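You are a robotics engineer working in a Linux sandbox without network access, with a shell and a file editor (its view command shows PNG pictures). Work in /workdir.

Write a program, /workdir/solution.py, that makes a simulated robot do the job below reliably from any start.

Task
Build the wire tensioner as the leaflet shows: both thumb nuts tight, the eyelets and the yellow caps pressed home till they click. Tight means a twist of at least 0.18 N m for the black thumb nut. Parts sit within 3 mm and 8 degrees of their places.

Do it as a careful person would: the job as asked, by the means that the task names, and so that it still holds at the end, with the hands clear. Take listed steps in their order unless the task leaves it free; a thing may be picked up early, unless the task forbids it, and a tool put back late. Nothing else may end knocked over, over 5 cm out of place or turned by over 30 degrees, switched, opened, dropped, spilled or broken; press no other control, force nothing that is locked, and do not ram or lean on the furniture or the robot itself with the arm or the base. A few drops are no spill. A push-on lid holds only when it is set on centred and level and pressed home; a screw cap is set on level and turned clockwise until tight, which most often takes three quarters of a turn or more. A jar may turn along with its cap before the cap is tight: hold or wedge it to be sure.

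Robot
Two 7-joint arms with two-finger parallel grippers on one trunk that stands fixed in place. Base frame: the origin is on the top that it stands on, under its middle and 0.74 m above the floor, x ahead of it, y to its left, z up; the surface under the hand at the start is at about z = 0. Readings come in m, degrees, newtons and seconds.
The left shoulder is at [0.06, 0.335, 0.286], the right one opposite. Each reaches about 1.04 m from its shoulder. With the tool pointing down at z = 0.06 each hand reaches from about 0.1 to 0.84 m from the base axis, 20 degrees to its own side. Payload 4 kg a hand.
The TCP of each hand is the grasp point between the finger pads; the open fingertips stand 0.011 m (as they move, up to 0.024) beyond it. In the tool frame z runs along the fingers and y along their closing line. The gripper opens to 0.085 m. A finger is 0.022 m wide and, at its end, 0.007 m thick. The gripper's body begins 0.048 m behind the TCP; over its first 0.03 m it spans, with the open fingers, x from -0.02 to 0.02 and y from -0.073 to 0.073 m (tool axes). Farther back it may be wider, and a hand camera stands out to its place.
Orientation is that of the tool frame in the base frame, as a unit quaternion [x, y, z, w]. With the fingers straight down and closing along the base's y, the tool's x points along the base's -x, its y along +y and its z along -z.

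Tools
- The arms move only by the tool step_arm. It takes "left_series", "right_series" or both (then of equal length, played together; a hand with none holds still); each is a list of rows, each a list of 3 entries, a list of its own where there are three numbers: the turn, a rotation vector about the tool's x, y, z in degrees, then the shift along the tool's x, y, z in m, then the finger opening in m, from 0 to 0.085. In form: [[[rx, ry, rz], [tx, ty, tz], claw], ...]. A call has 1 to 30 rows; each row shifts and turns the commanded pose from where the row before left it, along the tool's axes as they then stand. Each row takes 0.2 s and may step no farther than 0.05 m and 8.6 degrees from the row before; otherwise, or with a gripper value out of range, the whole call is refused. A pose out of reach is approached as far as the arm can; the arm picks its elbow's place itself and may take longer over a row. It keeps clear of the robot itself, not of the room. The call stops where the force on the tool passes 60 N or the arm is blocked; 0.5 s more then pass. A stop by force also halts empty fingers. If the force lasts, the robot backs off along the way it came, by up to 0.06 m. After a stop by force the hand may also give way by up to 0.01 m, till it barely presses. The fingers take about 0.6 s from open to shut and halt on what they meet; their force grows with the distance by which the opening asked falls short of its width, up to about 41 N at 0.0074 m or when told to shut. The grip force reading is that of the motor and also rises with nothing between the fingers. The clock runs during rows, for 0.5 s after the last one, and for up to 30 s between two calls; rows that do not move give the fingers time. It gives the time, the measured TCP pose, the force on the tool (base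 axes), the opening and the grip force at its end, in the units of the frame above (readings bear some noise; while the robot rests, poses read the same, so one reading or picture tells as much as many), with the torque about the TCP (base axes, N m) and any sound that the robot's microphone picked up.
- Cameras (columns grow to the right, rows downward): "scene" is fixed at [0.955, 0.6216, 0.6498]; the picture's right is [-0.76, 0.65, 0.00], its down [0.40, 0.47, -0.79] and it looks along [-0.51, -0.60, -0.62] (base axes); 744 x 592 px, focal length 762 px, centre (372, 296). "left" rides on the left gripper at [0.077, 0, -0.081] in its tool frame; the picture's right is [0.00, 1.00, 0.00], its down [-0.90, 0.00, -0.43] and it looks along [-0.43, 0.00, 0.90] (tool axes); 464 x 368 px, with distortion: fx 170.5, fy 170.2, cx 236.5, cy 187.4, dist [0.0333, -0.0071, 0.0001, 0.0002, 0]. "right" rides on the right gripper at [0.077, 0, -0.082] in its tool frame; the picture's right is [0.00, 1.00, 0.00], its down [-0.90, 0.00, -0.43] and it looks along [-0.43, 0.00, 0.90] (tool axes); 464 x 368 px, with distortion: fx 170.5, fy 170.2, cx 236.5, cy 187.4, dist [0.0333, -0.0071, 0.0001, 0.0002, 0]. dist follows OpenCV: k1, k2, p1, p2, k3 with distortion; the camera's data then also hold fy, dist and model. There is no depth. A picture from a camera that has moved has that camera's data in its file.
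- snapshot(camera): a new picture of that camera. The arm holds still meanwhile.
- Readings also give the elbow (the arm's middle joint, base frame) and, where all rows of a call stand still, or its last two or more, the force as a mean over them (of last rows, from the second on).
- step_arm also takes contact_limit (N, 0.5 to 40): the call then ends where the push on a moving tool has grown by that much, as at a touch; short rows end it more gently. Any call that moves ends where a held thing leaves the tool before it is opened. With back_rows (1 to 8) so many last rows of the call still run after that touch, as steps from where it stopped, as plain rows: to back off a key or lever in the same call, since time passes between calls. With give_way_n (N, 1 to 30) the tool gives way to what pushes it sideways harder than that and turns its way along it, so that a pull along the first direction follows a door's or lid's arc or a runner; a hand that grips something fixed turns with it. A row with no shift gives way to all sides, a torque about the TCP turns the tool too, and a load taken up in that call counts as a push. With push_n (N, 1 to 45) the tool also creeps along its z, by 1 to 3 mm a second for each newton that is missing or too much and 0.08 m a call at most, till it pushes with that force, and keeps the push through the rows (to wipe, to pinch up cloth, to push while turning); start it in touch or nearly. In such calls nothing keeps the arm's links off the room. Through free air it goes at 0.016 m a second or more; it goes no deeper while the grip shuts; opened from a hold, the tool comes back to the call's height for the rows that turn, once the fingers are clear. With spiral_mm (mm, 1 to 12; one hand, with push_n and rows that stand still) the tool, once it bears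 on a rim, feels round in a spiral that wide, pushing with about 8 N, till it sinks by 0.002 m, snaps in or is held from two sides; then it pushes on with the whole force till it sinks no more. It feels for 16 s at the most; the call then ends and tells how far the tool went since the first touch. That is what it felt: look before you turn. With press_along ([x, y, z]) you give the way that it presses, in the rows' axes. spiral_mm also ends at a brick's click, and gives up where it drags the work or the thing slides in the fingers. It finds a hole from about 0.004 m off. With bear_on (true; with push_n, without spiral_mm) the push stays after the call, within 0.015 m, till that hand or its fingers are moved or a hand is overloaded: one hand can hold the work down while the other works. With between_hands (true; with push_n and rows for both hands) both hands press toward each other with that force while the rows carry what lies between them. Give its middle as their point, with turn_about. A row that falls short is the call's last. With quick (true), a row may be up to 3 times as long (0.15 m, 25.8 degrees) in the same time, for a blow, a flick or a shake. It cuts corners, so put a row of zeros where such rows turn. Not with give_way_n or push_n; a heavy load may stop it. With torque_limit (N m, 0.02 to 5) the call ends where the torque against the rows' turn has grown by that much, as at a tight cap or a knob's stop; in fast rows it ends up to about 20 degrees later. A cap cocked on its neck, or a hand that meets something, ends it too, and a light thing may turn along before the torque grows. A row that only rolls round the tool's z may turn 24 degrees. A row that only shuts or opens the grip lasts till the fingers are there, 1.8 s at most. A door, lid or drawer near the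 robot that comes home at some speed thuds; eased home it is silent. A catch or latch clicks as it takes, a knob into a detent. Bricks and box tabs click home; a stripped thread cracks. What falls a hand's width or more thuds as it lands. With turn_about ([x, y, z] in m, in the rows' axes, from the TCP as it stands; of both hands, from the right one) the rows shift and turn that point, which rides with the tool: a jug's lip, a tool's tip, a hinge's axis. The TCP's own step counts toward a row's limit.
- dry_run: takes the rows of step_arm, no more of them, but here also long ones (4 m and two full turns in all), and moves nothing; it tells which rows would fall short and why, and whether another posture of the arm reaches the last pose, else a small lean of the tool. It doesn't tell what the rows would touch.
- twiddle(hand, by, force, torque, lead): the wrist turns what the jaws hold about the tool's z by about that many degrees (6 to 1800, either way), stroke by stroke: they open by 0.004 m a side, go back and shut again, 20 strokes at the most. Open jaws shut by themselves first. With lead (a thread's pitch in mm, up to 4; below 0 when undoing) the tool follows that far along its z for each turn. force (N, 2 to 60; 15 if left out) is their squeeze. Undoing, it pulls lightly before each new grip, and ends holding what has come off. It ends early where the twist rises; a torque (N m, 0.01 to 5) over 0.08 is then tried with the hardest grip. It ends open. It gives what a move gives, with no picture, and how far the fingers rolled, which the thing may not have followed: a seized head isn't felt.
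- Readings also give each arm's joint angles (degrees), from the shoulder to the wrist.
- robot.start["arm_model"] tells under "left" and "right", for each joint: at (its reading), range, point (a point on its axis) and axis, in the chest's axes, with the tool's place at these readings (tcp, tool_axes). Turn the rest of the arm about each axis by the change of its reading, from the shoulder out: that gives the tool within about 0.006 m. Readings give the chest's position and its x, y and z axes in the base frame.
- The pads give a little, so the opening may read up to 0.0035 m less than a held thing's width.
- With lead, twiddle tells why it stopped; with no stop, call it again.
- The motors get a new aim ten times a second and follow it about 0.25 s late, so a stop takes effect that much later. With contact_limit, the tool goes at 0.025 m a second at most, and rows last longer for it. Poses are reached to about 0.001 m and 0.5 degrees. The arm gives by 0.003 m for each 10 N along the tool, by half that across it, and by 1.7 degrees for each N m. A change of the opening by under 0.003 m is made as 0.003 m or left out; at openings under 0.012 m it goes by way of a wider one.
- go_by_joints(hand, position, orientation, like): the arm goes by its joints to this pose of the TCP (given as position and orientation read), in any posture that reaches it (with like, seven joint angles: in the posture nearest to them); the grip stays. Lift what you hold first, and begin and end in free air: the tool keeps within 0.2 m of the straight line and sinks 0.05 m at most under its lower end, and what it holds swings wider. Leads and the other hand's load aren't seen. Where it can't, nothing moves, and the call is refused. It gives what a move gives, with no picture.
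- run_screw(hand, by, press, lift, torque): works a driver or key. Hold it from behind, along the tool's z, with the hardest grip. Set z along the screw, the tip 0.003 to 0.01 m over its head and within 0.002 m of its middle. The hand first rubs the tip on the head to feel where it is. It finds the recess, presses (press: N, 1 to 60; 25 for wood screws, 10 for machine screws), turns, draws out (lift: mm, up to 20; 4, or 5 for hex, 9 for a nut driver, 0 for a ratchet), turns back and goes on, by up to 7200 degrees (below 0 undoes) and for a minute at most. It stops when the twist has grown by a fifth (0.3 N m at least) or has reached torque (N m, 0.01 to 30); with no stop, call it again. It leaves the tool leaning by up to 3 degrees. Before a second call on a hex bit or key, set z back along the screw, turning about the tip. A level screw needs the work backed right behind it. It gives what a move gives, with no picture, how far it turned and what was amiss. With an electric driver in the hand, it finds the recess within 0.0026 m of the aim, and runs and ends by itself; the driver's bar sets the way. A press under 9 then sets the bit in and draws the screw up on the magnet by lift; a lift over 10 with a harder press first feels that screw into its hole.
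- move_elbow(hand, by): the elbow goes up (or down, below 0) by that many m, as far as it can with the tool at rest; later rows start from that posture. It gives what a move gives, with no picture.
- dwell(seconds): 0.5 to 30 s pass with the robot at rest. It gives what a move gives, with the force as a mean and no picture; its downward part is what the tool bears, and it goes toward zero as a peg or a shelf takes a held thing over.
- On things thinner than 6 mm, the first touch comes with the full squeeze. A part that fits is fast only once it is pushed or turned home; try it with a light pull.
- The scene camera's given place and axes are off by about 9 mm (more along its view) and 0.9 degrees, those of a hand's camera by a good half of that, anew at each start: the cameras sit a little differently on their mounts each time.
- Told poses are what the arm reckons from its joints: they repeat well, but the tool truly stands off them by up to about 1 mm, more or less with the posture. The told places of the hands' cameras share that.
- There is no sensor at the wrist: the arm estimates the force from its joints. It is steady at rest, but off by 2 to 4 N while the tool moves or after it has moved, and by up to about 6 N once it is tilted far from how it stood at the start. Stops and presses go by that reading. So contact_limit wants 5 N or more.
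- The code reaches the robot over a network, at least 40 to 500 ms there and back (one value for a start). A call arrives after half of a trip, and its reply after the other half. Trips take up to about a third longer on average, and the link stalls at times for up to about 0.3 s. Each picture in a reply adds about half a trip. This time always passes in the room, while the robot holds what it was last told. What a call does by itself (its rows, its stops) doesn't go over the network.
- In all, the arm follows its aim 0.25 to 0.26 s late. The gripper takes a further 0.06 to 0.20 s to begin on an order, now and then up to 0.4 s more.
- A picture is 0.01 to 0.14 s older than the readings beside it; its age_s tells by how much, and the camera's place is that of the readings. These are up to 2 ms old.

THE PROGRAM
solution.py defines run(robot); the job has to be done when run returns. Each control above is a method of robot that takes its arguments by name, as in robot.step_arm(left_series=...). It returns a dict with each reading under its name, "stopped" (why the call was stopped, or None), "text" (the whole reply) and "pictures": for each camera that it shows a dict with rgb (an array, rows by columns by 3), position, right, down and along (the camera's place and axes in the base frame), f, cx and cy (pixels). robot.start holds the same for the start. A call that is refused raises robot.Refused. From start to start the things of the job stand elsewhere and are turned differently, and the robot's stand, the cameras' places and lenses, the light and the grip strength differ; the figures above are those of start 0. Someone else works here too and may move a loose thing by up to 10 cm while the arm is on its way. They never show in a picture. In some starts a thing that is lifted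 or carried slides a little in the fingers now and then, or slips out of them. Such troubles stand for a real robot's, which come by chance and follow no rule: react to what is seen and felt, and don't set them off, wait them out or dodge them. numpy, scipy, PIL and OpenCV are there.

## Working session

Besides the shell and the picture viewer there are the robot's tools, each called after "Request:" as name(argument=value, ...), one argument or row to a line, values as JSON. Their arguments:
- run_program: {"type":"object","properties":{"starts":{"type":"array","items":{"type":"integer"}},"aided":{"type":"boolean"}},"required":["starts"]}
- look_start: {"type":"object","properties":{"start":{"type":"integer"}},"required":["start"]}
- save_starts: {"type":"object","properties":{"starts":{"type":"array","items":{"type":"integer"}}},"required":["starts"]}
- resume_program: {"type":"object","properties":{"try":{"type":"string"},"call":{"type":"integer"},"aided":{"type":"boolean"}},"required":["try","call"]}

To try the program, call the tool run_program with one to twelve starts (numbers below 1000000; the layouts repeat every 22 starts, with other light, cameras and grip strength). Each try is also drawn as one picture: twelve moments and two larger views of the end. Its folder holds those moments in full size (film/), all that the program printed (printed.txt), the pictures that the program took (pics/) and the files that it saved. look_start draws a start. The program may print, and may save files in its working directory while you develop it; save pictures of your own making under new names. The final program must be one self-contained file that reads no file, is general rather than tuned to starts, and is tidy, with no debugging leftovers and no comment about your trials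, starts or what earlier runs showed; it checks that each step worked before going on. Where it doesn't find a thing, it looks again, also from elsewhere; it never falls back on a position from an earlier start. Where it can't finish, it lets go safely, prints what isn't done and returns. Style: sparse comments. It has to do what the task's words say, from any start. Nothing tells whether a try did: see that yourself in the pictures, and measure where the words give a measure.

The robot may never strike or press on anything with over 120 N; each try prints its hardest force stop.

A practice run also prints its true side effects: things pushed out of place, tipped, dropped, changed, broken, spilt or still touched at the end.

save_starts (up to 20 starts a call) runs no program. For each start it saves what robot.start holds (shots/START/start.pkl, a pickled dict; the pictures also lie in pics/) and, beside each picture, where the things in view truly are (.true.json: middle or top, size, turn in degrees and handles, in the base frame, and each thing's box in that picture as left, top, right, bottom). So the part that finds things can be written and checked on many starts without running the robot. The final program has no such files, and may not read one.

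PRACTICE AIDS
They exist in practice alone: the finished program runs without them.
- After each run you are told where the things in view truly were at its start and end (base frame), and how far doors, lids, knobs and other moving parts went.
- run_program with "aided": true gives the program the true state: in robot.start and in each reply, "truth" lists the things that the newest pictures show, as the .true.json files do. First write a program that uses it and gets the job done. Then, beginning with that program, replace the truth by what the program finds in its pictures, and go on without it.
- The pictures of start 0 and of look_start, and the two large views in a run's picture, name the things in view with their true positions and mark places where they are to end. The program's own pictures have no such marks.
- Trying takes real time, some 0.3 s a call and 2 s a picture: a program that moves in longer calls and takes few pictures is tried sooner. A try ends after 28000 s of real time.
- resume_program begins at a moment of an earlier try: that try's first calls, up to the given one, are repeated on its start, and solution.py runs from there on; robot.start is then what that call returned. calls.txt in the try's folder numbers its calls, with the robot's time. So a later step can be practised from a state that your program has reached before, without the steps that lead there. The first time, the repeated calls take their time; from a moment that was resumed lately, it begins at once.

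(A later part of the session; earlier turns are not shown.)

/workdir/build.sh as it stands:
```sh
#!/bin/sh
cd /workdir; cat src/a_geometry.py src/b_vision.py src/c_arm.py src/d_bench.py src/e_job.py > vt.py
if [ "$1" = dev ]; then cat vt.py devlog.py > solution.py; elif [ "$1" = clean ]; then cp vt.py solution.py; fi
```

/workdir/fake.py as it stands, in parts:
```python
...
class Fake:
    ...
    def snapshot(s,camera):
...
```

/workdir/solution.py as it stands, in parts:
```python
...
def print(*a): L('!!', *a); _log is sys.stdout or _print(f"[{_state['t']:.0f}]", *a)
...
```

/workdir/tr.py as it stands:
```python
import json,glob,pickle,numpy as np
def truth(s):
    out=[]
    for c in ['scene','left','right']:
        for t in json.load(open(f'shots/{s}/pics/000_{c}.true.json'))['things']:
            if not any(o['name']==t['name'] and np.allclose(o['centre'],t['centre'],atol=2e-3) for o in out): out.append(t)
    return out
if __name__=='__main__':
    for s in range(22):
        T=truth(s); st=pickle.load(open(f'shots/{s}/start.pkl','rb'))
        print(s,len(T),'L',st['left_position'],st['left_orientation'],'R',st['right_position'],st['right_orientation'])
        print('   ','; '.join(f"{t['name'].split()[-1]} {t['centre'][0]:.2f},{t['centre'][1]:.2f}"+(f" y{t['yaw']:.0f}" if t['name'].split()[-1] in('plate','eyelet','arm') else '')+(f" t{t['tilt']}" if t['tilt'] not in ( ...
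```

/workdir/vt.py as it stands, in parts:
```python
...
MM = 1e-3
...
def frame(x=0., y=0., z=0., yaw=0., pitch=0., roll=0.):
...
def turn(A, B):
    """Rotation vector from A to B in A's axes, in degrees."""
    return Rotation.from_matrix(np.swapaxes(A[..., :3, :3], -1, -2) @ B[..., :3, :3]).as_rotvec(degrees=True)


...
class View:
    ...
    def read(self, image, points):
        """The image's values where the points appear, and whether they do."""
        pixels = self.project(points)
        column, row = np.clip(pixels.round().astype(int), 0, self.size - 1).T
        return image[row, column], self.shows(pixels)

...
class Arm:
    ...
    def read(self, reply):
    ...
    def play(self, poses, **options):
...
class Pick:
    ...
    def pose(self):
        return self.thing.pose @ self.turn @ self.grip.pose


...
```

```bash
cd /workdir; for s in 0 10 16 2 3; do echo == $s; awk '/STEP eyelet in the IN/,/STEP lower steel/' runs/023_start$s/log.txt | grep -E "plate \(|feel|search|threaded|press|took|let go|!!" | cut -c1-700 | head -40; done
```

```text
== 0
[30 57s]     feel free [-0.5 -0.2  0.3] F 0.2
[32 60s]   took (155.0,-17.7,0.0 y91.1) s0.80 op 22.0 in hand [0.1 0.  0.5]
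[36 67s]     feel touch [-0.5 -0.9  0.9] F -1.5
[36 67s]     let go, part at (199.5,-101.0,-0.1 y29.9)
[41 74s] !! no clear way for the left arm
[45 84s]     feel free [0.6 0.8 0.3] F -0.5
[47 86s]   took (200.5,-100.2,0.0 y29.4) s0.78 op 22.0 in hand [-0.6  0.   0.7]
[51 92s]     feel free [0.2 0.1 0.9] F 4.1
[51 92s]     let go, part at (200.2,-150.0,-0.1 y14.9)
[60 112s]     feel free [-0.1 -0.1 -0.2] F 0.4
[63 115s]   took (200.6,-150.9,0.0 y14.6) s0.80 op 22.0 in hand [ 0.1  0.  -0.3]
[65 119s]     plate (466.6,101.6,0.0 y-8.6) [([0.466, 0.102], -9.0)] uncovered 0 lever 
[69 126s]     feel touch [-0.1  0.3  5.1] F 2.2
[93 165s]     search True 0.1,0.4:0.2/10 0.2,0.7:0.7/8 0.6,-0.8:-0.9/13 0.7,1.0:0.9/8 -0.1,0.1:0.2/9 1.5,-1.7:-1.6/12 -0.0,1.7:0.4/7 -0.7,-2.6:-1.5/11 2.8,0.4:-1.4/12 -1.1,0.9:1.1/8 1.1,-3.0:-1.7/13 -0.1,1.6:0.7/9 -2.0,-1.5:-1.2/13 3.2,-0.8:-1.4/12 -0.8,1.7:0.9/8 -0.3,-3.6:-1.1/11 2.6,1.8:-1.3/12 -3.0,-0.4:-0.6/10 2.9,-2.8:-1.1/12 -0.9,2.2:0.5/8 -2.2,-2.8:-0.9/11 4.5,-0.0:-1.0/10 -2.0,1.3:1.6/7
[94 166s]     feel free [0.1 0.  3.3] F 7.7
[94 166s]     threaded True [-1.9  1.3  5.3] rest 4.0 entry 9.0
[100 171s]     press 26 True 6.4/11 5.8/14 4.9/15 4.8/19 1.3/16 1.5/4
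[100 171s]     let go, part at (322.5,88.9,22.6 y-170.1)
[104 175s]     plate (466.6,101.5,0.1 y-8.7) [([0.466, 0.102], -9.0)] uncovered  lever 
[108 184s]     feel free [0.6 0.3 0.7] F 1.7
[110 186s]   took (74.3,-57.6,0.0 y48.4) s0.91 op 40.0 in hand [0.3 0.  0.5]
[115 198s]     feel free [-0.7 -0.8  1.3] F 1.3
[115 198s]     let go, part at (174.5,-51.0,0.3 y-75.3)
[127 219s]     feel free [-0.1  0.2 -0.8] F -0.6
[129 222s] !! the fingers missed the eyelet
[133 233s] !! the eyelet is not where it was
[137 240s]     feel free [-0.5 -0.8 -0. ] F 1.5
[139 242s]   took (117.5,-52.3,0.0 y-83.1) s0.76 op 22.0 in hand [-0.7  0.  -0. ]
[143 249s]     feel free [0.1 0.1 1.1] F 6.0
[143 249s]     let go, part at (175.1,-49.9,0.1 y-119.6)
[154 268s]     feel free [-0.   0.8  0.3] F -0.5
[157 272s]   took (174.7,-50.0,0.0 y-119.0) s0.83 op 22.0 in hand [-0.6  0.   0.8]
[160 277s]     plate (466.5,103.9,0.2 y-9.3) [([0.466, 0.102], -9.0)] uncovered 0 lever 
[166 286s]     feel touch [-0.4  0.5  6.5] F 0.7
[175 300s]     search True -0.5,0.3:0.7/6 -0.5,0.6:0.3/4 -0.8,-0.4:1.2/4 -0.1,0.5:0.6/5 -0.9,-0.2:1.2/2 0.7,-0.9:0.4/4 -0.7,2.5:-0.3/7 -1.0,-1.5:1.4/2
[176 301s]     feel free [0.  0.5 4.6] F 4.6
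[206 352s]     search False -1.2,-0.8:-3.4/9 -1.2,-0.8:-3.4/9 -1.1,-0.9:-3.5/9 -1.1,-0.7:-3.5/10 -1.3,-1.0:-3.5/8 -1.1,-1.0:-3.5/10 -1.2,-0.7:-3.4/10 -1.3,-1.3:-3.7/9 -1.0,-0.8:-3.0/12 -1.4,-0.9:-2.9/8 -1.2,-1.2:-3.0/9 -1.1,-0.6:-2.9/10 -1.7,-1.2:-2.7/7 -1.7,-1.3:-2.9/10 -2.0,-1.0:-2.7/8 -2.0,-1.6:-2.7/8 -1.6,-0.9:-2.7/10 -2.1,-1.3:-2.6/6 -1.6,-1.4:-2.8/9 -1.8,-0.9:-2.7/10 -2.5,-3.3:-2.8/7 -1.9,-2.9:-3.2/12 -2.3,-2.9:-3.0/8 -2.1,-3.4:-2.9/7 -2.0,-2.6:-2.9/10 -2.3,-3.3:-2.8/6 -1.9,-3.4:-3.2/11 -2.2,-3.0:-3.1/11 -2.4,-3.7:-3.1/8 -1.4,-2.4:-3.1/14
[206 352s]     threaded False [-1.4 -2.4  5.1] rest 4.0 entry 9.0
[206 352s] !! the eyelet in the OUT slot does not go on
[211 364s]     feel touch [ 0.3 -0.3  1.5] F 2.1
== 10
[29 58s]     feel free [0.7 0.1 0.3] F 3.7
[32 60s]   took (748.2,-105.3,0.0 y83.8) s0.78 op 22.0 in hand [-0.4  0.   0.7]
[35 67s]     plate (548.4,-53.0,0.2 y0.9) [([0.55, -0.055], 0.0)] uncovered 0 lever 
[40 73s]     feel touch [-0.2  0.5  4. ] F 1.2
[40 73s]     threaded True [-0.1  0.7  6. ] rest 4.0 entry 9.0
[46 78s]     press 26 True 8.1/5 7.0/8 6.6/10 5.6/12 2.0/9 2.1/4
[46 78s]     let go, part at (410.0,-89.6,23.5 y-138.8)
[50 82s]     plate (548.4,-52.8,0.4 y0.9) [([0.55, -0.055], 0.0)] uncovered  lever 
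[55 88s]     feel free [-0.4 -0.1  0.5] F 1.9
[57 91s]   took (549.8,83.3,0.0 y-109.9) s0.96 op 40.0 in hand [-0.  0.  1.]
[61 99s]     feel free [ 0.4 -0.1  0.9] F 5.0
[61 99s]     let go, part at (225.4,124.9,-0.1 y-14.8)
[69 109s]     feel free [-0.2  0.1  0.2] F 1.8
[72 111s]   took (227.3,125.7,0.0 y-15.7) s0.87 op 22.0 in hand [-0.2  0.   0.4]
[74 118s]     plate (549.3,-56.8,-0.7 y0.8) [([0.55, -0.055], 0.0)] uncovered 0 lever 
[74 118s] !! no clear way for the right arm
[78 125s]     feel free [0.3 0.8 1.2] F 2.5
[78 125s]     let go, part at (325.4,-99.2,0.2 y-149.8)
[87 141s]     feel free [-0.3 -0.2  0.5] F 0.7
[90 144s]   took (327.1,-100.4,0.0 y-149.9) s0.91 op 22.0 in hand [0.7 0.  0.4]
[92 147s]     plate (550.0,-55.7,0.3 y0.1) [([0.55, -0.055], 0.0)] uncovered 0 lever 
[92 147s] !! no clear way for the left arm
[96 158s]     feel free [ 0.6 -0.3  1. ] F 2.7
[96 158s]     let go, part at (325.8,-100.2,0.1 y15.2)
[105 173s]     feel free [ 0.2 -0.5  0.9] F 0.2
[108 175s]   took (325.6,-100.9,0.0 y15.2) s0.74 op 22.0 in hand [-0.7  0.   0.3]
[111 184s]     plate (550.4,-55.4,0.0 y0.0) [([0.55, -0.055], 0.0)] uncovered 0 lever 
[115 189s]     feel touch [-0.1 -0.8  6. ] F 0.3
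[146 238s]     search True -0.3,-0.9:0.1/5 -0.5,0.1:0.6/5 -0.1,-1.2:-0.1/7 0.5,0.2:0.4/5 -0.6,-0.9:0.5/6 1.5,-1.9:-0.7/6 -0.6,0.9:0.7/4 -1.0,-3.1:-0.9/7 1.8,0.0:-0.8/7 -1.8,-0.3:-0.8/6 1.1,-3.4:-1.0/7 0.8,1.6:0.1/5 -2.4,-2.7:-0.6/6 2.9,-1.4:-0.3/6 -1.2,1.5:-0.5/7 -0.3,-4.3:-0.5/5 1.5,1.1:0.9/4 -2.5,-1.0:-0.4/4 3.2,-3.4:-0.1/6 0.1,2.8:-0.2/5 -1.6,-3.4:-0.0/7 2.6,-0.3:1.2/5 -2.5,1.8:0.1/4 0.2,-5.1:-0.0/6 1.8,2.9:0.1/6 -4.3,-1.9:0.1/5 3.9,-1.5:0.9/5 -2.0,2.8:0.1/6 -1.6,-4.7:0.3/6 3.1,0.7:2.0/4
[147 239s]     feel free [-0.1 -0.3  3.7] F 6.0
[147 239s]     threaded True [3.  0.4 5.7] rest 4.0 entry 9.0
[158 247s]     press 26 False 7.3/7 6.9/9 6.5/12 5.7/13 5.6/16 5.5/18 4.4/20 4.3/23 4.3/25 4.1/28 4.4/2
[158 247s]     let go, part at (692.4,-6.1,25.5 y-38.5)
[162 253s]     plate (550.9,-55.4,0.0 y-0.2) [([0.551, -0.055], 0.0)] uncovered  lever 
[164 256s]     plate (550.9,-55.6,0.6 y-0.2) [([0.551, -0.055], 0.0)] uncovered  lever 
[167 261s]     feel touch [ 0.3 -0.   5.2] F 1.3
[184 275s]     press 52 False 8.2/3 8.2/6 8.2/8 8.2/10 8.1/13 8.2/15 8.1/17 8.0/19 8.1/22 8.0/23 8.0/25 7.8/28 7.8/30 7.7/33 7.7/35 7.6/37 7.2/1
[187 277s]     plate (551.1,-55.8,0.3 y-0.2) [([0.551, -0.055], 0.0)] uncovered  lever 
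[190 282s]     feel touch [0.4 0.2 4.3] F 0.9
[207 296s]     press 52 True 7.3/3 7.3/5 7.3/7 7.5/10 7.1/12 7.1/14 6.3/14 5.9/16 5.9/18 5.8/21 5.9/23 5.9/26 5.8/29 5.8/32 5.7/34 5.7/37 5.2/0
== 16
[27 56s]     feel free [ 0.3 -0.3  0.7] F 1.5
[29 59s] !! the fingers missed the eyelet
[33 65s] !! the eyelet needs another grip
[37 70s]     feel free [ 0.  -0.3 -1. ] F 1.3
[39 72s]   took (605.1,-111.0,0.0 y47.5) s0.81 op 22.1 in hand [ 0.2  0.  -1. ]
[43 79s]     feel free [0.  0.1 0.9] F 2.9
[43 79s]     let go, part at (625.0,0.1,-0.1 y104.8)
[51 90s]     feel free [-0.5 -0.3 -0.4] F 3.0
[54 92s]   took (625.2,0.1,0.0 y104.9) s0.74 op 22.1 in hand [ 0.4  0.  -0.2]
[56 96s]     plate (452.8,172.7,-0.4 y-10.7) [([0.452, 0.172], -11.0)] uncovered 0 lever 
[61 103s]     feel touch [-0.7  0.6  5.7] F 0.2
[80 134s]     search True -0.7,0.8:0.3/7 -0.8,0.9:0.3/6 -0.8,-0.2:0.6/4 0.9,1.1:-0.6/8 -1.4,0.2:0.8/5 0.8,-0.5:-1.0/8 -0.7,1.9:-0.9/8 -1.3,-0.7:0.5/4 1.9,1.0:-1.1/8 -2.3,0.8:0.6/5 0.2,-2.0:-0.7/7 0.6,3.1:-0.8/7 -2.3,-0.7:0.8/3 2.9,-0.5:-0.7/7 -2.5,2.2:-0.3/6 -0.8,-2.4:-0.7/6 1.9,2.4:-0.7/7 -2.8,0.4:1.5/4
[81 135s]     feel free [-0.1  0.2  3.3] F 5.6
[81 135s]     threaded True [-2.9  0.6  5.3] rest 4.0 entry 9.0
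[88 141s]     press 26 True 7.0/8 6.3/10 5.8/13 5.4/15 4.3/18 1.4/19 1.5/2
[88 141s]     let go, part at (320.5,162.3,22.2 y22.0)
[92 147s]     plate (452.9,172.6,-0.5 y-10.7) [([0.452, 0.172], -11.0)] uncovered  lever 
[101 160s] !! the eyelet in the IN slot has not stayed on
[105 173s]     feel free [-0.6 -0.9 -0.3] F 1.8
[108 176s]   took (664.3,60.3,0.0 y69.4) s0.72 op 22.1 in hand [ 0.2  0.  -0.1]
[110 180s]     plate (453.1,172.7,-0.2 y-10.6) [([0.452, 0.172], -11.0)] uncovered 0 lever 
[114 187s] !! the right hand did not get there: out of reach
[120 198s]     feel free [-0.1 -0.1  2.2] F 6.8
[120 198s]     let go, part at (625.1,-0.0,1.2 y104.7)
[124 202s] !! found no eyelet that can be taken and fitted
[126 206s] !! found no eyelet that can be taken and fitted
[128 207s] !! found no eyelet that can be taken and fitted
[139 224s] !! found no eyelet that can be taken and fitted
[141 229s] !! found no eyelet that can be taken and fitted
[143 231s] !! found no eyelet that can be taken and fitted
[145 233s] !! found no eyelet that can be taken and fitted
[147 234s] !! found no eyelet that can be taken and fitted
[149 236s] !! found no eyelet that can be taken and fitted
[151 238s] !! found no eyelet that can be taken and fitted
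[153 239s] !! found no eyelet that can be taken and fitted
[155 241s] !! found no eyelet that can be taken and fitted
[157 247s] !! not done: eyelet in the IN slot, eyelet in the OUT slot, lower steel disc, lower pad, upper pad, upper steel disc, tension wheel, thumb nut over the discs, thumb nut over the wheel, dancer arm, pulley on the plate, pulley on the dancer arm, cap over the plate pulley, cap on the pivot, cap on the dancer arm
== 2
[30 57s]     feel free [-0.4  0.6 -0.6] F -1.0
[33 59s]   took (786.7,-70.3,0.0 y-24.8) s0.81 op 22.0 in hand [1.  0.  0.1]
[36 64s]     plate (550.5,-55.5,-0.4 y-0.3) [([0.55, -0.055], 0.0)] uncovered 0 lever 
[40 69s]     feel touch [-0.1 -0.3  4.5] F 0.3
[55 92s]     search True 0.1,0.2:0.5/6 0.0,0.4:0.1/7 0.1,-0.5:0.1/5 0.9,0.5:0.3/9 -0.3,-0.2:0.1/6 0.8,-0.5:0.8/7 0.2,2.2:-1.9/11 0.2,-0.9:-0.3/7 1.8,0.4:0.4/7 -1.4,0.9:-1.4/10 1.7,-2.8:-1.8/13 1.5,1.7:-1.2/10 -1.5,-1.4:-1.3/9 2.8,-0.4:1.4/4
[56 93s]     feel free [0.  0.  3.1] F 6.5
[56 93s]     threaded True [ 2.8 -0.4  5.1] rest 4.0 entry 9.0
[66 101s]     press 26 False 5.9/9 5.5/12 5.1/14 4.6/18 4.5/21 4.2/25 0.1/21 0.1/25 0.1/32 0.3/1
[66 101s]     let go, part at (414.9,-89.9,20.9 y64.0)
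[70 105s]     plate (550.7,-55.5,0.1 y-0.3) [([0.55, -0.055], 0.0)] uncovered  lever 
[72 106s]     plate (550.4,-55.7,-0.1 y-0.3) [([0.55, -0.055], 0.0)] uncovered  lever 
[76 112s]     feel free [0.1 0.6 2.7] F 2.2
[90 123s]     press 52 True 5.6/8 5.3/10 4.7/12 4.7/17 4.6/22 4.6/26 4.6/30 4.5/34 4.5/38 4.5/43 4.4/45 4.4/49 4.4/53 5.1/2
[95 130s]     feel free [-0.6  0.1 -0.4] F 0.5
[97 133s]   took (690.5,-190.0,0.0 y-171.2) s0.93 op 22.0 in hand [-0.   0.  -0.3]
[101 139s]     feel free [-0.2 -0.6  1.2] F 2.2
[101 139s]     let go, part at (400.0,99.4,0.2 y-135.1)
[110 154s]     feel free [-0.3  0.4  0.3] F -1.7
[113 157s]   took (398.5,98.3,0.0 y-136.0) s0.91 op 22.0 in hand [0.1 0.  0.5]
[115 159s]     plate (549.4,-53.2,1.0 y-0.8) [([0.55, -0.055], 0.0)] uncovered 0 lever 
[115 159s] !! no clear way for the left arm
[119 168s]     feel free [0.3 0.2 1.1] F 0.1
[119 168s]     let go, part at (400.3,100.2,0.1 y134.9)
[128 183s]     feel free [-0.   0.7  0.1] F 0.9
[131 186s]   took (401.1,99.4,0.0 y134.7) s0.89 op 22.0 in hand [ 0.6  0.  -0. ]
[133 189s]     plate (550.0,-54.4,0.6 y-0.1) [([0.55, -0.055], 0.0)] uncovered 0 lever 
[139 201s]     feel touch [0.3 0.  6.1] F -0.6
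[166 243s]     search True -0.0,0.3:-0.2/5 -0.1,0.5:-0.3/5 -0.0,-0.4:0.5/4 1.4,0.9:-1.5/6 -0.9,-0.1:0.4/3 2.7,-0.5:-1.7/5 0.4,2.8:-1.7/7 -0.6,-1.2:0.3/3 3.3,1.5:-1.6/5 -1.5,0.5:-0.2/5 1.7,-1.5:-1.2/6 1.6,3.4:-1.5/6 -1.6,-1.1:0.6/2 3.6,-0.7:-1.3/5 -1.5,2.8:-1.2/7 0.2,-2.1:-0.3/6 3.0,3.0:-1.1/6 -2.9,1.0:-1.0/7 1.7,-2.0:-1.0/7 0.7,4.5:-1.1/6 -1.2,-1.8:0.5/3 4.3,1.5:-0.7/5 -3.0,2.9:-0.7/5 1.4,-3.2:-0.5/4 2.4,4.2:-0.4/6 -2.2,-0.9:1.7/1
[167 244s]     feel free [ 0.1 -0.1  3.7] F 3.6
[167 244s]     threaded True [-2.1 -1.   5.7] rest 4.0 entry 9.0
[173 248s]     press 26 True 6.3/6 5.8/8 5.8/10 5.0/13 1.5/8 1.6/1
[173 248s]     let go, part at (687.0,-5.1,23.3 y43.8)
[178 255s]     plate (549.5,-54.6,-0.0 y-0.2) [([0.55, -0.055], 0.0)] uncovered  lever 
== 3
[30 56s]     feel free [-1.2 -0.8 -0.1] F 4.1
[32 59s]   took (419.5,61.7,0.0 y98.5) s0.76 op 22.0 in hand [ 0.  0. -0.]
[37 67s]     feel free [ 1.2 -0.5  1.2] F 3.7
[37 67s]     let go, part at (76.2,124.6,0.2 y-180.0)
[46 80s]     feel free [ 0.2 -0.4  0.9] F 2.3
[49 82s]   took (75.0,124.7,0.0 y-179.8) s0.87 op 22.0 in hand [-0.6  0.   0.6]
[52 87s]     plate (295.3,-3.5,0.3 y-89.7) [([0.295, 0.0], -90.0)] uncovered 0 lever 
[57 93s]     feel touch [0.1 0.3 5.3] F 2.6
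[62 100s]     search True -0.2,0.6:0.1/9 -0.2,0.7:0.2/10 -0.3,-1.3:-0.0/12 1.0,2.2:1.7/7
[63 100s]     feel free [-0.1  0.2  3.4] F 9.2
[63 100s]     threaded True [0.9 2.4 5.4] rest 4.0 entry 9.0
[70 106s]     press 26 True 6.9/12 5.6/12 4.8/16 4.1/17 1.4/16 0.2/17 0.3/6
[70 106s]     let go, part at (260.3,124.3,21.7 y-93.8)
[74 110s]     plate (295.0,-0.8,0.1 y-89.8) [([0.295, 0.0], -90.0)] uncovered  lever 
[81 128s]     feel free [-0.3  0.3 -0.4] F 0.3
[83 131s]   took (521.5,-239.3,0.0 y159.3) s0.83 op 22.0 in hand [ 0.4  0.  -0.5]
[87 136s]     feel free [-0.3 -0.7  1.3] F 2.6
[87 136s]     let go, part at (499.5,-225.7,0.3 y104.9)
[98 158s]     feel free [-0.4  0.2 -0.7] F 2.1
[101 160s]   took (498.9,-225.2,0.0 y105.1) s0.80 op 22.0 in hand [ 0.3  0.  -0.5]
[103 163s]     plate (294.5,-0.2,0.2 y-89.8) [([0.295, 0.0], -90.0)] uncovered 0 lever 
[108 169s]     feel touch [0.2 0.2 3.1] F 1.7
[108 169s]     threaded True [0.4 0.  5.1] rest 4.0 entry 9.0
[114 174s]     press 26 True 7.1/6 6.8/11 5.9/14 5.4/18 1.9/12 1.8/4
[114 174s]     let go, part at (345.1,-138.7,23.2 y-101.9)
[118 178s]     plate (294.5,-0.2,-0.0 y-89.9) [([0.295, 0.0], -90.0)] uncovered  lever 
```

```bash
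cd /workdir; ls -t e*.py | head -3; cat e8.py; cat put.py; cat xl.py | head -60; sed -n 128,142p runs/023_start2/calls.txt | cut -c1-200
```

```text
eye.py
ed.py
exp3.py
def aim(d): return rz(d+180)@DOWN
def tr(x,*name): print([(t['name'].split()[-1],t['centre'],t['yaw'],t['tilt']) for t in x.r.snapshot(camera='scene')['truth'] if any(n in t['name'] for n in name) and abs(t['centre'][0]-.40)<.08 and abs(t['centre'][1]-.04)<.07])
def elbow(x,h,by):
    a=x.last; x.last=x.r.move_elbow(hand=h,by=by); l=x.last
    print('elbow',by,a[h+'_joint angles'],'->',l[h+'_joint angles'],a[h+'_elbow'],l[h+'_elbow'],'dt',round(l['time']-a['time'],1),np.subtract(l[h+'_position'],a[h+'_position']).round(4),l['stopped'],[t for t in l['text'].split('\n') if not t.startswith(('left_','right_','time','chest'))])
def pick2(x,h,name,i,w,d):
    t=thing(x,name,i); c=np.array(t['centre'])+OFF; c[2]=0; R=aim(d)
    p=c+Z*(.002+ext(w))
    x.move(h,p+Z*.08,R,claw=w+.014); x.snap(h,name+'_pre'); x.move(h,p); x.move(h,claw=0); off=x.pose(h)[0]-c; x.move(h,p+Z*.08); x.snap(h,name+'_held'); return off*Z
def press(x,h,f):
    p=x.cmd[h][0]; x.move(h,p-Z*.018,step=.001,contact_limit=f); x.move(h,p-Z*.001)
def run(robot):
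    import sys; sys.stdout=open('log.txt','w',buffering=1)
    x=X(robot); x.T=robot.start['truth']
    elbow(x,'left',.2); elbow(x,'left',.2); elbow(x,'right',.2)
    x.move('left',[.38,.42,.3],aim(120)); x.move('left',R=aim(30)); elbow(x,'left',.1)
    h='right'; x.move(h,[.36,-.02,.2],aim(120)); x.move(h,[.3,.05,.15],aim(40)); elbow(x,h,.1)
    t=thing(x,'arm'); print(t); y=t['yaw']; c=np.array(t['centre'])+OFF; c[2]=0
    R=aim(y+180); p=c+rz(y)@[-.019,0,0]+Z*(.002+ext(.016))
    x.move(h,p+Z*.07,R,claw=.034); x.snap(h,'arm_pre'); x.move(h,p); x.move(h,claw=0); x.move(h,p+Z*.08); x.snap(h,'arm_held')
    A=rz(124.93); off=A@[.0225,0,0]+Z*(.002+ext(.016))
    x.move(h,pl(62,45,80)+off,aim(304.93)); elbow(x,h,.1)
    x.move(h,pl(62,45,50)+off); x.snap(h,'arm_over'); tr(x,'arm','plate')
    x.move(h,pl(62,45,32)+off); x.move(h,pl(62,45,10)+off,step=.003,contact_limit=6); tr(x,'arm','plate')
    print('bottom',x.pose(h)[0][2]-off[2])
    if x.pose(h)[0][2]-off[2]>.016: still(x,h,5,push_n=8,spiral_mm=3); tr(x,'arm','plate'); print('bottom',x.pose(h)[0][2]-off[2])
    if x.pose(h)[0][2]-off[2]>.016: still(x,h,5,push_n=8,spiral_mm=3); tr(x,'arm','plate'); print('bottom',x.pose(h)[0][2]-off[2])
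    x.move(h,claw=.034); x.move(h,x.pose(h)[0]+Z*.06); x.snap(h,'arm_on'); tr(x,'arm','plate')
    t=[t for t in robot.snapshot(camera='scene')['truth'] if 'arm' in t['name']][0]
    pin=PR.T@(np.array(t['centre'])+OFF+rz(t['yaw'])@[.0435,0,0]-PL)*1e3; print(pin)
    off=pick2(x,h,'pulley',0,.032,40); x.move(h,pl(pin[0],pin[1],65)+off); x.snap(h,'pulley_over')
    put(x,h,'pulley',pin[0],pin[1],45,20,off,aim(40)); tr(x,'arm','pulley'); x.move(h,claw=.046); x.move(h,x.pose(h)[0]+Z*.06); x.snap(h,'pulley_on'); tr(x,'arm','pulley')
    for i,(a,b,top,z) in enumerate([(62,45,29,20),(pin[0],pin[1],45,32)]):
        off=pick2(x,h,'cap',i,.016,40); x.move(h,pl(a,b,top+25)+off); x.snap(h,'cap_over')
        put(x,h,'cap',a,b,top,z,off,aim(40)); tr(x,'cap','arm'); press(x,h,35); print('bottom',x.pose(h)[0][2]-off[2]); x.move(h,claw=.03); x.move(h,x.pose(h)[0]+Z*.06); x.snap(h,'cap_on'); tr(x,'cap','arm','pulley')
    x.save()
def put(x,h,name,px,py,top,z,off,R=DOWN):
    x.move(h,pl(px,py,top+25)+off,R); x.move(h,pl(px,py,top+3)+off)
    x.move(h,pl(px,py,z-2)+off,step=.003,contact_limit=6); print(name,'bottom at',round((x.pose(h)[0][2]-off[2])*1e3,1))
    if x.pose(h)[0][2]>(top-1)*1e-3+off[2]:
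        still(x,h,5,push_n=8,spiral_mm=3); print(name,'bottom at',round((x.pose(h)[0][2]-off[2])*1e3,1))
import numpy as np, time, pickle
from scipy.spatial.transform import Rotation as Rot
T0=time.time()
DOWN=np.diag([-1.,1,-1])
def rz(a): return Rot.from_euler('z',a,degrees=True).as_matrix()
def ry(a): return Rot.from_euler('y',a,degrees=True).as_matrix()
def rx(a): return Rot.from_euler('x',a,degrees=True).as_matrix()
def skew(a): return np.array([[0,-a[2],a[1]],[a[2],0,-a[0]],[-a[1],a[0],0]])
class Kin:
    def __init__(s,m,chest):
        s.at=np.radians(m['at']); s.lo,s.hi=np.radians(np.array(m['range']).T)
        s.pt=np.array(m['point'])+chest; s.ax=np.array(m['axis']); s.ax/=np.linalg.norm(s.ax,axis=1)[:,None]
        s.tcp=np.array(m['tcp'])+chest; s.R=Rot.from_matrix(np.array(m['tool_axes']).T).as_matrix()
        s.K=np.array([skew(a) for a in s.ax]); s.K2=s.K@s.K
    def fk(s,q):
        q=np.atleast_2d(q); n=len(q); R=np.tile(np.eye(3),(n,1,1)); t=np.zeros((n,3)); P=np.empty((n,7,3)); A=np.empty((n,7,3))
        for i in range(7):
            d=(q[:,i]-s.at[i])[:,None,None]
            P[:,i]=R@s.pt[i]+t; A[:,i]=R@s.ax[i]
            R=R@(np.eye(3)+np.sin(d)*s.K[i]+(1-np.cos(d))*s.K2[i]); t=P[:,i]-R@s.pt[i]
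        return R@s.tcp+t,R@s.R,P,A
    def ik(s,p,R,q,it=40):
        q=np.atleast_2d(q).copy()
        for _ in range(it):
            c,C,P,A=s.fk(q)
            e=np.concatenate([p-c,.3*Rot.from_matrix(R@C.transpose(0,2,1)).as_rotvec()],1)
            J=np.concatenate([np.cross(A,c[:,None]-P),.3*A],2)
            dq=(J@np.linalg.solve(J.transpose(0,2,1)@J+1e-4*np.eye(6),e[...,None]))[...,0]
            dq/=np.maximum(1,np.abs(dq).max(1,keepdims=True)/.3)
            q=np.clip(q+dq,s.lo+.03,s.hi-.03)
        return q,np.linalg.norm(e,axis=1)
class X:
    def __init__(s,robot):
        s.r=robot; s.last=robot.start; s.claw={'left':.085,'right':.085}; s.shots=[]
        s.cmd={h:s.pose(h) for h in s.claw}
        s.kin={h:Kin(AM[h],np.array([0,0,.2858])) for h in s.claw}; s.claw={h:min(.085,robot.start[h+'_opening']) for h in s.claw}
    def pose(s,h):
        return np.array(s.last[h+'_position']),Rot.from_quat(s.last[h+'_orientation']).as_matrix()
    def q(s,h): return np.radians(s.last[h+'_joint angles'])
    def rows(s,h,p,R,claw,step=.045,ang=8):
        p0,R0=s.cmd[h]
        rv=Rot.from_matrix(R0.T@R).as_rotvec()
        n=max(1,int(np.ceil(max(np.linalg.norm(p-p0)/step,np.degrees(np.linalg.norm(rv))/ang))))
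        out=[];Rc=R0
        for i in range(n):
            out.append([np.degrees(rv/n).tolist(),(Rc.T@(p-p0)/n).tolist(),claw])
            Rc=Rc@Rot.from_rotvec(rv/n).as_matrix()
        return out
    def rep(s,w,h,p,R):
        q,Q=s.pose(h); l=s.last
        extra=[x.replace('the force on the tool changed by as much as was asked; the commanded pose now lies on the row\'s line, as far along as the tool got','TOUCH') for x in l['text'].split('\n') if not x.startswith(('left_','right_','time','chest','left joints','right joints'))]
        if extra or w!='move' or getattr(s,'loud',0): print(w,h[0],q.round(4),'err',((q-p)*1e3).round(1),np.degrees(Rot.from_matrix(Q@R.T).as_rotvec()).round(1),'F',l[h+'_ft_force'],'op',l[h+'_opening'],l[h+'_grasp_force'],'T',l[h+'_wrist_torque'],'t',l['time'],'real',round(time.time()-T0),extra or '')
    def move(s,h,p=None,R=None,claw=None,step=.045,ang=8,**k):
        p=s.cmd[h][0] if p is None else np.array(p,float)
        if R is None: R=s.cmd[h][1]
        if claw is not None: s.claw[h]=claw
        rows=s.rows(h,p,R,s.claw[h],step,ang)
        s.cmd[h]=(p,R)
        while rows:
            s.last=s.r.step_arm(**{h+'_series':rows[:30]},**k); rows=rows[30:]
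128 142.4 s dry_run
129 148.2 s step_arm
130 148.3 s dry_run
131 150.8 s step_arm
132 150.9 s snapshot
133 151.1 s dry_run
134 152.1 s step_arm
135 154.4 s step_arm
136 155.6 s step_arm
137 155.7 s snapshot
138 156.7 s step_arm
139 156.8 s dry_run
140 159.4 s step_arm
141 159.5 s snapshot
142 161.7 s dry_run
```

```bash
cd /workdir; awk '$2>=186 && $2<=204' runs/023_start2/calls.txt; echo; awk '$2>=94 && $2<=105' runs/023_start16/calls.txt; echo; awk '$2>=182 && $2<=191' runs/023_start10/calls.txt; ls runs/023_start2; cat fake.py | head -150
```

```text
163 186.1 s step_arm
164 186.2 s dry_run
165 188.7 s step_arm
166 188.8 s snapshot
167 189.4 s dry_run
168 196.2 s step_arm
169 197.3 s move_elbow
170 198.2 s step_arm
171 199.0 s step_arm
172 199.7 s step_arm
173 201.2 s step_arm
174 202.8 s step_arm

76 96.4 s step_arm
77 96.6 s snapshot
78 96.9 s dry_run
79 99.0 s step_arm
80 99.8 s step_arm
81 100.7 s step_arm
82 101.6 s step_arm
83 103.2 s step_arm
84 104.9 s step_arm

145 182.5 s step_arm
146 183.9 s step_arm
147 184.0 s snapshot
148 184.2 s dry_run
149 186.3 s step_arm
150 187.1 s step_arm
151 187.9 s step_arm
152 189.3 s step_arm
153 190.9 s step_arm
calls.txt
film
film.png
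log.txt
pics
printed.txt
solution.py
views.pkl
"""A rough local stand-in for the robot, to shake out the logic."""
import pickle,sys,time,json,importlib
import numpy as np, cv2
from numpy.linalg import inv,norm
from scipy.spatial.transform import Rotation
import vt
from vt import frame,carry,raised,nudge,block,cylinder,MM,KINDS,STEPS,Chain,View,distance_to,gap,turn
from tr import truth
COL={'eyelet':(215,35,35),'disc':(165,168,170),'pad':(245,245,240),'wheel':(190,190,190),'nut':(48,48,50),'lever':(240,130,40),'pulley':(245,160,190),'cap':(245,210,40)}
class Obj:
    def __init__(s,kind,pose): s.kind,s.pose,s.step,s.home,s.turned=kind,pose,None,False,0
    def parts(s):
        K=KINDS[s.kind]; out=[(p,COL[s.kind]) for p in K.prisms]
        if s.kind=='eyelet': out+=[(cylinder(-10,0,7,0,13),(240,240,240))]
        if s.kind=='lever': out+=[(cylinder(-41.5,0,3.5,9,10.05),(60,35,15)),(cylinder(-11.5,0,3.2,7,8.05),(60,35,15))]; out[3]=(out[3][0],(150,150,150))
        if K.is_round and s.kind!='cap': out+=[(cylinder(0,0,3.5,1,K.height*1e3+.05),(60,60,60))]
        return out
def cast(o,d,p):
    x,y,a,b,r,z0,z1=p; o=o-(x,y,0)
    with np.errstate(all='ignore'):
        t0,t1=(z0-o[2])/d[...,2],(z1-o[2])/d[...,2]; lo,hi=np.minimum(t0,t1),np.maximum(t0,t1); top=lo.copy()
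        if r:
            A=d[...,0]**2+d[...,1]**2; B=o[0]*d[...,0]+o[1]*d[...,1]; D=np.sqrt(B*B-A*(o[0]**2+o[1]**2-r*r))
            lo=np.maximum(lo,(-B-D)/A); hi=np.minimum(hi,(-B+D)/A)
        else:
            for k,h in((0,a),(1,b)):
                t0,t1=(-h-o[k])/d[...,k],(h-o[k])/d[...,k]; lo=np.maximum(lo,np.minimum(t0,t1)); hi=np.minimum(hi,np.maximum(t0,t1))
        return np.where((lo<hi)&(lo>0),lo,np.inf),lo==top
class Fake:
    class Refused(Exception): pass
    def __init__(s,n,trouble=0,seed=0):
        s.rng=np.random.default_rng(n+1000*seed); s.trouble=trouble; s.start=st=pickle.load(open(f'shots/{n}/start.pkl','rb')); s.t=0; s.calls=0; s.pics=0; s.bad=[]; s.text=[]
        T=truth(n); s.objs=[]; s.off={p:s.rng.normal(0,.0007,2) for p in STEPS}
        s.leaflet=vt.find_leaflet([View(p) for p in st['pictures'].values()])
        for t in T:
            k=t['name'].split()[-1].replace('arm','lever'); P=frame(*t['centre'][:2],0,t['yaw'])
            if k=='plate': s.plate=P
            elif k!='leaflet': s.objs.append(Obj(k,P))
        for k in KINDS:
            while sum(o.kind==k for o in s.objs)<sum(p.kind==k for p in STEPS): s.objs.append(Obj(k,s.freeplace(s.plate[:3,3],.3)))
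        s.ch={h:Chain(st['arm_model'][h],frame(*st['chest position'])) for h in('left','right')}
        s.q={h:np.radians(st[h+'_joint angles']) for h in s.ch}; s.cmd={h:s.tool(h) for h in s.ch}; s.open={h:.085 for h in s.ch}; s.held={h:None for h in s.ch}; s.f={h:0. for h in s.ch}
        s.cam={h:inv(s.tool(h))@View(st['pictures'][h]).told for h in s.ch}; s.err={h:np.r_[s.rng.normal(0,.002,3),s.rng.normal(0,.004,3)] for h in s.ch}; s.rays={}
    def freeplace(s,c,r,skip=None):
        b=vt.Bench(); b.leaflet=s.leaflet
        while True:
            p=c*(1,1,0)+np.r_[s.rng.uniform(-r,r,2),0]
            if distance_to([(o.pose,KINDS[o.kind].prisms,0) for o in s.objs if o is not skip]+[(s.plate,vt.PLATE,0)]+b.fixtures(),p)>.055 and p[0]>.05: return frame(*p,s.rng.uniform(0,360))
            r*=1.01
    def tool(s,h): return s.ch[h].forward(s.q[h][None])[0][0]
    def reply(s,stopped=None,**k):
        s.calls+=1; r=dict(stopped=stopped,text='\n'.join(s.text),time=s.t,pictures={}); s.text=[]
        for h in s.ch:
            T=s.tool(h); r.update({h+'_position':T[:3,3].round(4).tolist(),h+'_orientation':Rotation.from_matrix(T[:3,:3]).as_quat().round(3).tolist(),h+'_joint angles':np.degrees(s.q[h]).round(1).tolist(),h+'_ft_force':[0,0,s.f[h]],h+'_opening':s.open[h],h+'_grasp_force':0})
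        r.update(k); return r
    def scenery(s):
        L=s.leaflet; face=L@frame(pitch=-55)
        out=[(s.plate,p,(25,60,150) if i==0 else (150,150,150)) for i,p in enumerate(vt.PLATE)]+[(s.plate,p+(0,0,0,0,0,-1e-4,5e-5),(235,235,235)) for p in vt.LABELS]
        out+=[(face,block(161.5,0,323,420,-2,0),(235,235,230))]+[(face,block(x,y,30,60,-1,.1),(90,130,210)) for x in(45,135,225) for y in(-155,-52,52,155)]
        b=vt.Bench(); b.leaflet=L
        out+=[(P,p,(170,170,170)) for P,ps,_ in vt.ROBOT+b.fixtures()[-1:] for p in ps]
        out+=[(o.pose,p,c) for o in s.objs for p,c in o.parts()]
        for h in s.ch:
            T=s.tool(h); w=s.open[h]*500; e=vt.tip_length(s.open[h])*1e3
            out+=[(T,block(0,y*(w+3.5),22,7,e-38,e),(40,40,40)) for y in(-1,1)]+[(T,block(0,y*(w+12),24,14,-80,e-8),(40,40,40)) for y in(-1,1)]+[(T,block(0,0,40,130,-130,-48),(40,40,40)),(T,cylinder(0,0,46,-330,-130),(220,220,220))]
            out+=[(P,ps[0]*(1,1,1,1,.8,1,1),(220,220,220)) for P,ps,_ in s.ch[h].solids(s.q[h])[1:]]
        return out
    def snapshot(s,camera):
        s.pics+=1; s.t+=.4; p=dict(s.start['pictures'][camera]); v=View(p); H,W=v.image.shape[:2]; S=2 if camera!='scene' else 1
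        if camera!='scene':
            told=s.tool(camera)@s.cam[camera]; p.update(position=told[:3,3],right=told[:3,0],down=told[:3,1],along=told[:3,2]); v.pose=told@nudge(s.err[camera])
        if camera not in s.rays:
            u,w=np.meshgrid((np.arange(W*S)+.5)/S-.5,(np.arange(H*S)+.5)/S-.5); K=np.array([[v.focal[0],0,v.centre[0]],[0,v.focal[1],v.centre[1]],[0,0,1]])
            f=cv2.undistortPoints(np.stack([u,w],-1).reshape(-1,1,2),K,v.lens).reshape(H*S,W*S,2); s.rays[camera]=np.dstack([f,np.ones((H*S,W*S))]).astype(np.float32)
        R=s.rays[camera]; dz=R@v.pose[2,:3].astype(np.float32)
        depth=np.where(dz<-1e-3,-v.pose[2,3]/np.minimum(dz,-1e-3),1e3).astype(np.float32); im=np.empty((H*S,W*S,3),np.float32); im[:]=(60,145,100)
        for P,pr,c in s.scenery():
            x,y,a,b,r,z0,z1=pr; n=2 if max(a,b,z1-z0)<.04 else 7
            pts=carry(P,np.c_[tuple(vt.grid(np.linspace(x-a-r,x+a+r,n),np.linspace(y-b-r,y+b+r,n),np.linspace(z0,z1,n)))]); px=v.project(pts); ok=px[:,0]>-9e3
            if not ok.any(): continue
            lo,hi=((px.min(0)-4)*S).astype(int).clip(0),((px.max(0)+4)*S).astype(int).clip(0)
            if not ok.all():
                if not v.shows(px,-60).any(): continue
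                lo,hi=(0,0),(W*S,H*S)
            sl=np.s_[lo[1]:hi[1],lo[0]:hi[0]]; M=(inv(P)@v.pose).astype(np.float32)
            if not depth[sl].size: continue
            t,top=cast(M[:3,3].astype(float),R[sl]@M[:3,:3].T,pr); hit=t<depth[sl]; depth[sl][hit]=t[hit]; im[sl][hit]=np.where(top[hit,None],1,.8)*c
        im=cv2.GaussianBlur(cv2.resize(im,(W,H),interpolation=cv2.INTER_AREA),(0,0),.5)+s.rng.normal(0,2,(H,W,3)); p['rgb']=im.clip(0,255).astype(np.uint8); s.last=p['rgb']
        return s.reply(pictures={camera:p})
    def seat(s,st): return s.plate@(vt.LEVER_SEAT@st.seat if st.on_lever else st.seat)
    def support(s,o,P):
        """lowest allowed shift down for the held part, and the step it is on"""
        if o.step: return (P[2,3]-s.seat(o.step)[2,3]-(0 if o.home else o.step.rest)),o.step,0
        for st in STEPS:
            S=s.seat(st)
            if o.kind=='eyelet' and S[:3,2]@P[:3,2]<0: S=S@KINDS['eyelet'].turns[1]
            if st.kind==o.kind and not any(b.step is st for b in s.objs) and norm(S[:2,3]-P[:2,3])<.01 and abs(S[2,2]-abs(P[2,2]))<.1:
                e=norm(S[:2,3]-P[:2,3]+s.off[st]); h=P[2,3]-S[2,3]
                return (h-(st.entry-.00125 if o.kind=='pad' else st.rest),st,e) if e<.0012 or o.pose[2,3]-S[2,3]<st.entry-.0011 else (h-st.entry,None,e)
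        return P[2,3]-(.013 if P[2,2]<-.9 else 0),None,0
    def track(s,h,q,a,b):
        for T in vt.line(a,b,.02):
            for _ in range(3):
                C,pts,ax=s.ch[h].forward(q[None]); e=np.r_[T[:3,3]-C[0,:3,3],Rotation.from_matrix(T[:3,:3]@C[0,:3,:3].T).as_rotvec()]; J=np.c_[np.cross(ax[0],C[0,:3,3]-pts[0]),ax[0]]
                q=np.clip(q+(J@np.linalg.solve(J.T@J+1e-5*np.eye(6),e)).clip(-.3,.3),*s.ch[h].limits)
        return q
    def row(s,T,r): return T@nudge(np.r_[r[1],np.radians(r[0])])
    def dry_run(s,**k):
        (h,rows),=[(n[:-7],v) for n,v in k.items()]; assert len(rows)<=30; q,T=s.q[h],s.cmd[h]
        for r in rows:
            N=s.row(T,r); q=s.track(h,q,T,N); T=N
            if gap(s.ch[h].forward(q[None])[0][0],T)>.003: return dict(text='would fall short')
        return dict(text='every row is in reach')
    def check(s,h):
        b=vt.Bench(); b.leaflet=s.leaflet; o='left' if h=='right' else 'right'; c,r=s.ch[h].spheres(s.q[h][None],vt.hand_spheres(s.open[h])); T=s.tool(h)
        groups={'fix':b.fixtures(),'arm':s.ch[o].solids(s.q[o]),'plate':[(s.plate,vt.PLATE,0)],'thing':[(x.pose,KINDS[x.kind].prisms,0) for x in s.objs if not(s.held[h] and s.held[h][0] is x) and gap(x.pose,T)<.2 and not (x.step and s.open[h]<.002)]}
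        for n,g in groups.items():
            d=(distance_to([(P,p,0) for P,p,_ in g],c)-r).min()
            if d<-.002: s.bad.append((round(s.t),h,n,round(float(d)*1e3)))
    def claw(s,h,w):
        T=s.tool(h)
        if s.held[h]:
            o=s.held[h][0]
            if w>s.open[h]:
                s.held[h]=None; s.open[h]=w; d,st,e=s.support(o,o.pose)
                if st and d<.003: o.step=st; o.pose=raised(s.seat(st),0 if o.home or not st.rest else st.rest)
                else:
                    if d>.003 or e: s.bad.append((round(s.t),'dropped',o.kind,round(d*1e3)))
                    o.pose=frame(*o.pose[:2,3],0,vt.yaw_of(o.pose))
            return
        if w<s.open[h]-.002:
            e=vt.tip_length(.02); x,z,y=np.meshgrid(np.linspace(-.011,.011,9),np.linspace(e-.03,e,21),np.linspace(-s.open[h]/2,s.open[h]/2,171),indexing='ij'); pts=np.stack([x,y,z],-1)
            for o in s.objs:
                if gap(o.pose,T)<.09 and not o.step:
                    ins=distance_to([(inv(T)@o.pose,KINDS[o.kind].prisms,0)],pts)<0
                    if ins.any():
                        a,b=y[ins].min(),y[ins].max(); G=inv(T)@o.pose; G[1,3]-=(a+b)/2; s.held[h]=[o,G]; s.open[h]=.025 if o.kind=='pad' else b-a; o.pose=T@G; return
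        s.open[h]=w
    def step_arm(s,contact_limit=None,push_n=None,spiral_mm=None,press_along=None,**k):
        (h,rows),=[(n[:-7],v) for n,v in k.items()]; stopped=None
        if not 1<=len(rows)<=30 or any(norm(r[0])>8.6 or norm(r[1])>.05 or not 0<=r[2]<=.085 for r in rows): raise Exception('bad rows '+str(rows))
        if s.trouble and len(rows)>6 and not s.held[h] and not contact_limit and s.rng.random()<.03*s.trouble:
            o=s.rng.choice([o for o in s.objs if not o.step]+[None])
            if o: o.pose=s.freeplace(o.pose[:3,3],.08,o); print('   * moved',o.kind)
        if spiral_mm:
            s.t+=10; d,st,e=s.support(s.held[h][0],s.held[h][0].pose); print('   * spiral',round(e*1e3,1))
            if e<.004: N=s.cmd[h].copy(); N[:3,3]+=s.miss*(1,1,0)-(0,0,.002); rows=[[[0,0,0],(inv(s.cmd[h])@N)[:3,3],rows[0][2]]]
        for r in rows:
            s.t+=.2; s.claw(h,r[2]); N=s.cmd[h]=s.row(s.cmd[h],r); s.f[h]=0.; o=s.held[h] and s.held[h][0]; d=1
            if o: d,st,e=s.support(o,N@s.held[h][1])
```

```bash
cd /workdir; cat > shim.py <<'EOF'

import sys, pickle
class Shim(Arm):
    def __init__(s, robot, side):
        s.robot, s.side, s.load, s.clicked, s.mount = robot, side, None, False, np.zeros(6)
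        s.read(robot.start); s.claw = 0. if s.opening < .03 else s.opening; s.origin = s.pose.copy(); s.k = 0
    def call(s, control, **k):
        r = s.last = super().call(control, **k); return r
    def say(s, w=''):
        r = s.last
        extra = [x[:200] for x in r['text'].split('\n') if x and not x.startswith(('left_', 'right_', 'time', 'chest', 'left joints', 'right joints')) and 'changed by as much' not in x]
        print(w, 'aim', ((s.aim - s.origin)[:3, 3] * 1e3).round(1), 'at', ((s.pose - s.origin)[:3, 3] * 1e3).round(1), 'rot', turn(s.origin, s.pose).round(1), 'F', r[s.side + '_ft_force'], 'T', r[s.side + '_wrist_torque'], 'op', s.opening, 't', round(r['time']), extra or '')
    def at(s, x, y, z): return frame(x * MM, y * MM, z * MM) @ s.origin
    def snap(s, *names):
        r = s.robot.snapshot(camera=s.side); s.k += 1
        cv2.imwrite(f'e{s.k}.png', np.asarray(r['pictures'][s.side]['rgb'])[..., ::-1])
        print('   truth', [(t['name'].split()[-1], t['centre'], t['yaw'], t.get('tilt')) for t in r.get('truth') or () if any(n in t['name'] for n in names) and norm(np.subtract(t['centre'], s.pose[:3, 3])) < .2])
EOF
cat > x1.py <<'EOF'
def run(robot):
    a = Shim(robot, 'right'); a.snap('eyelet', 'plate')
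    a.play([a.at(0, 0, -4)]); a.say()
    for i in range(14):
        d = (a.pose - a.aim)[:3, 3] * (1, 1, 0) if i > 1 else np.zeros(3)
        a.play([frame(*(d - (0, 0, 1.5 * MM))) @ a.aim]); a.say()
        if a.clicked or a.push > 28: break
    a.snap('eyelet', 'plate')
EOF
./build.sh; cat vt.py shim.py x1.py > solution.py
```

```text
(no output)
```

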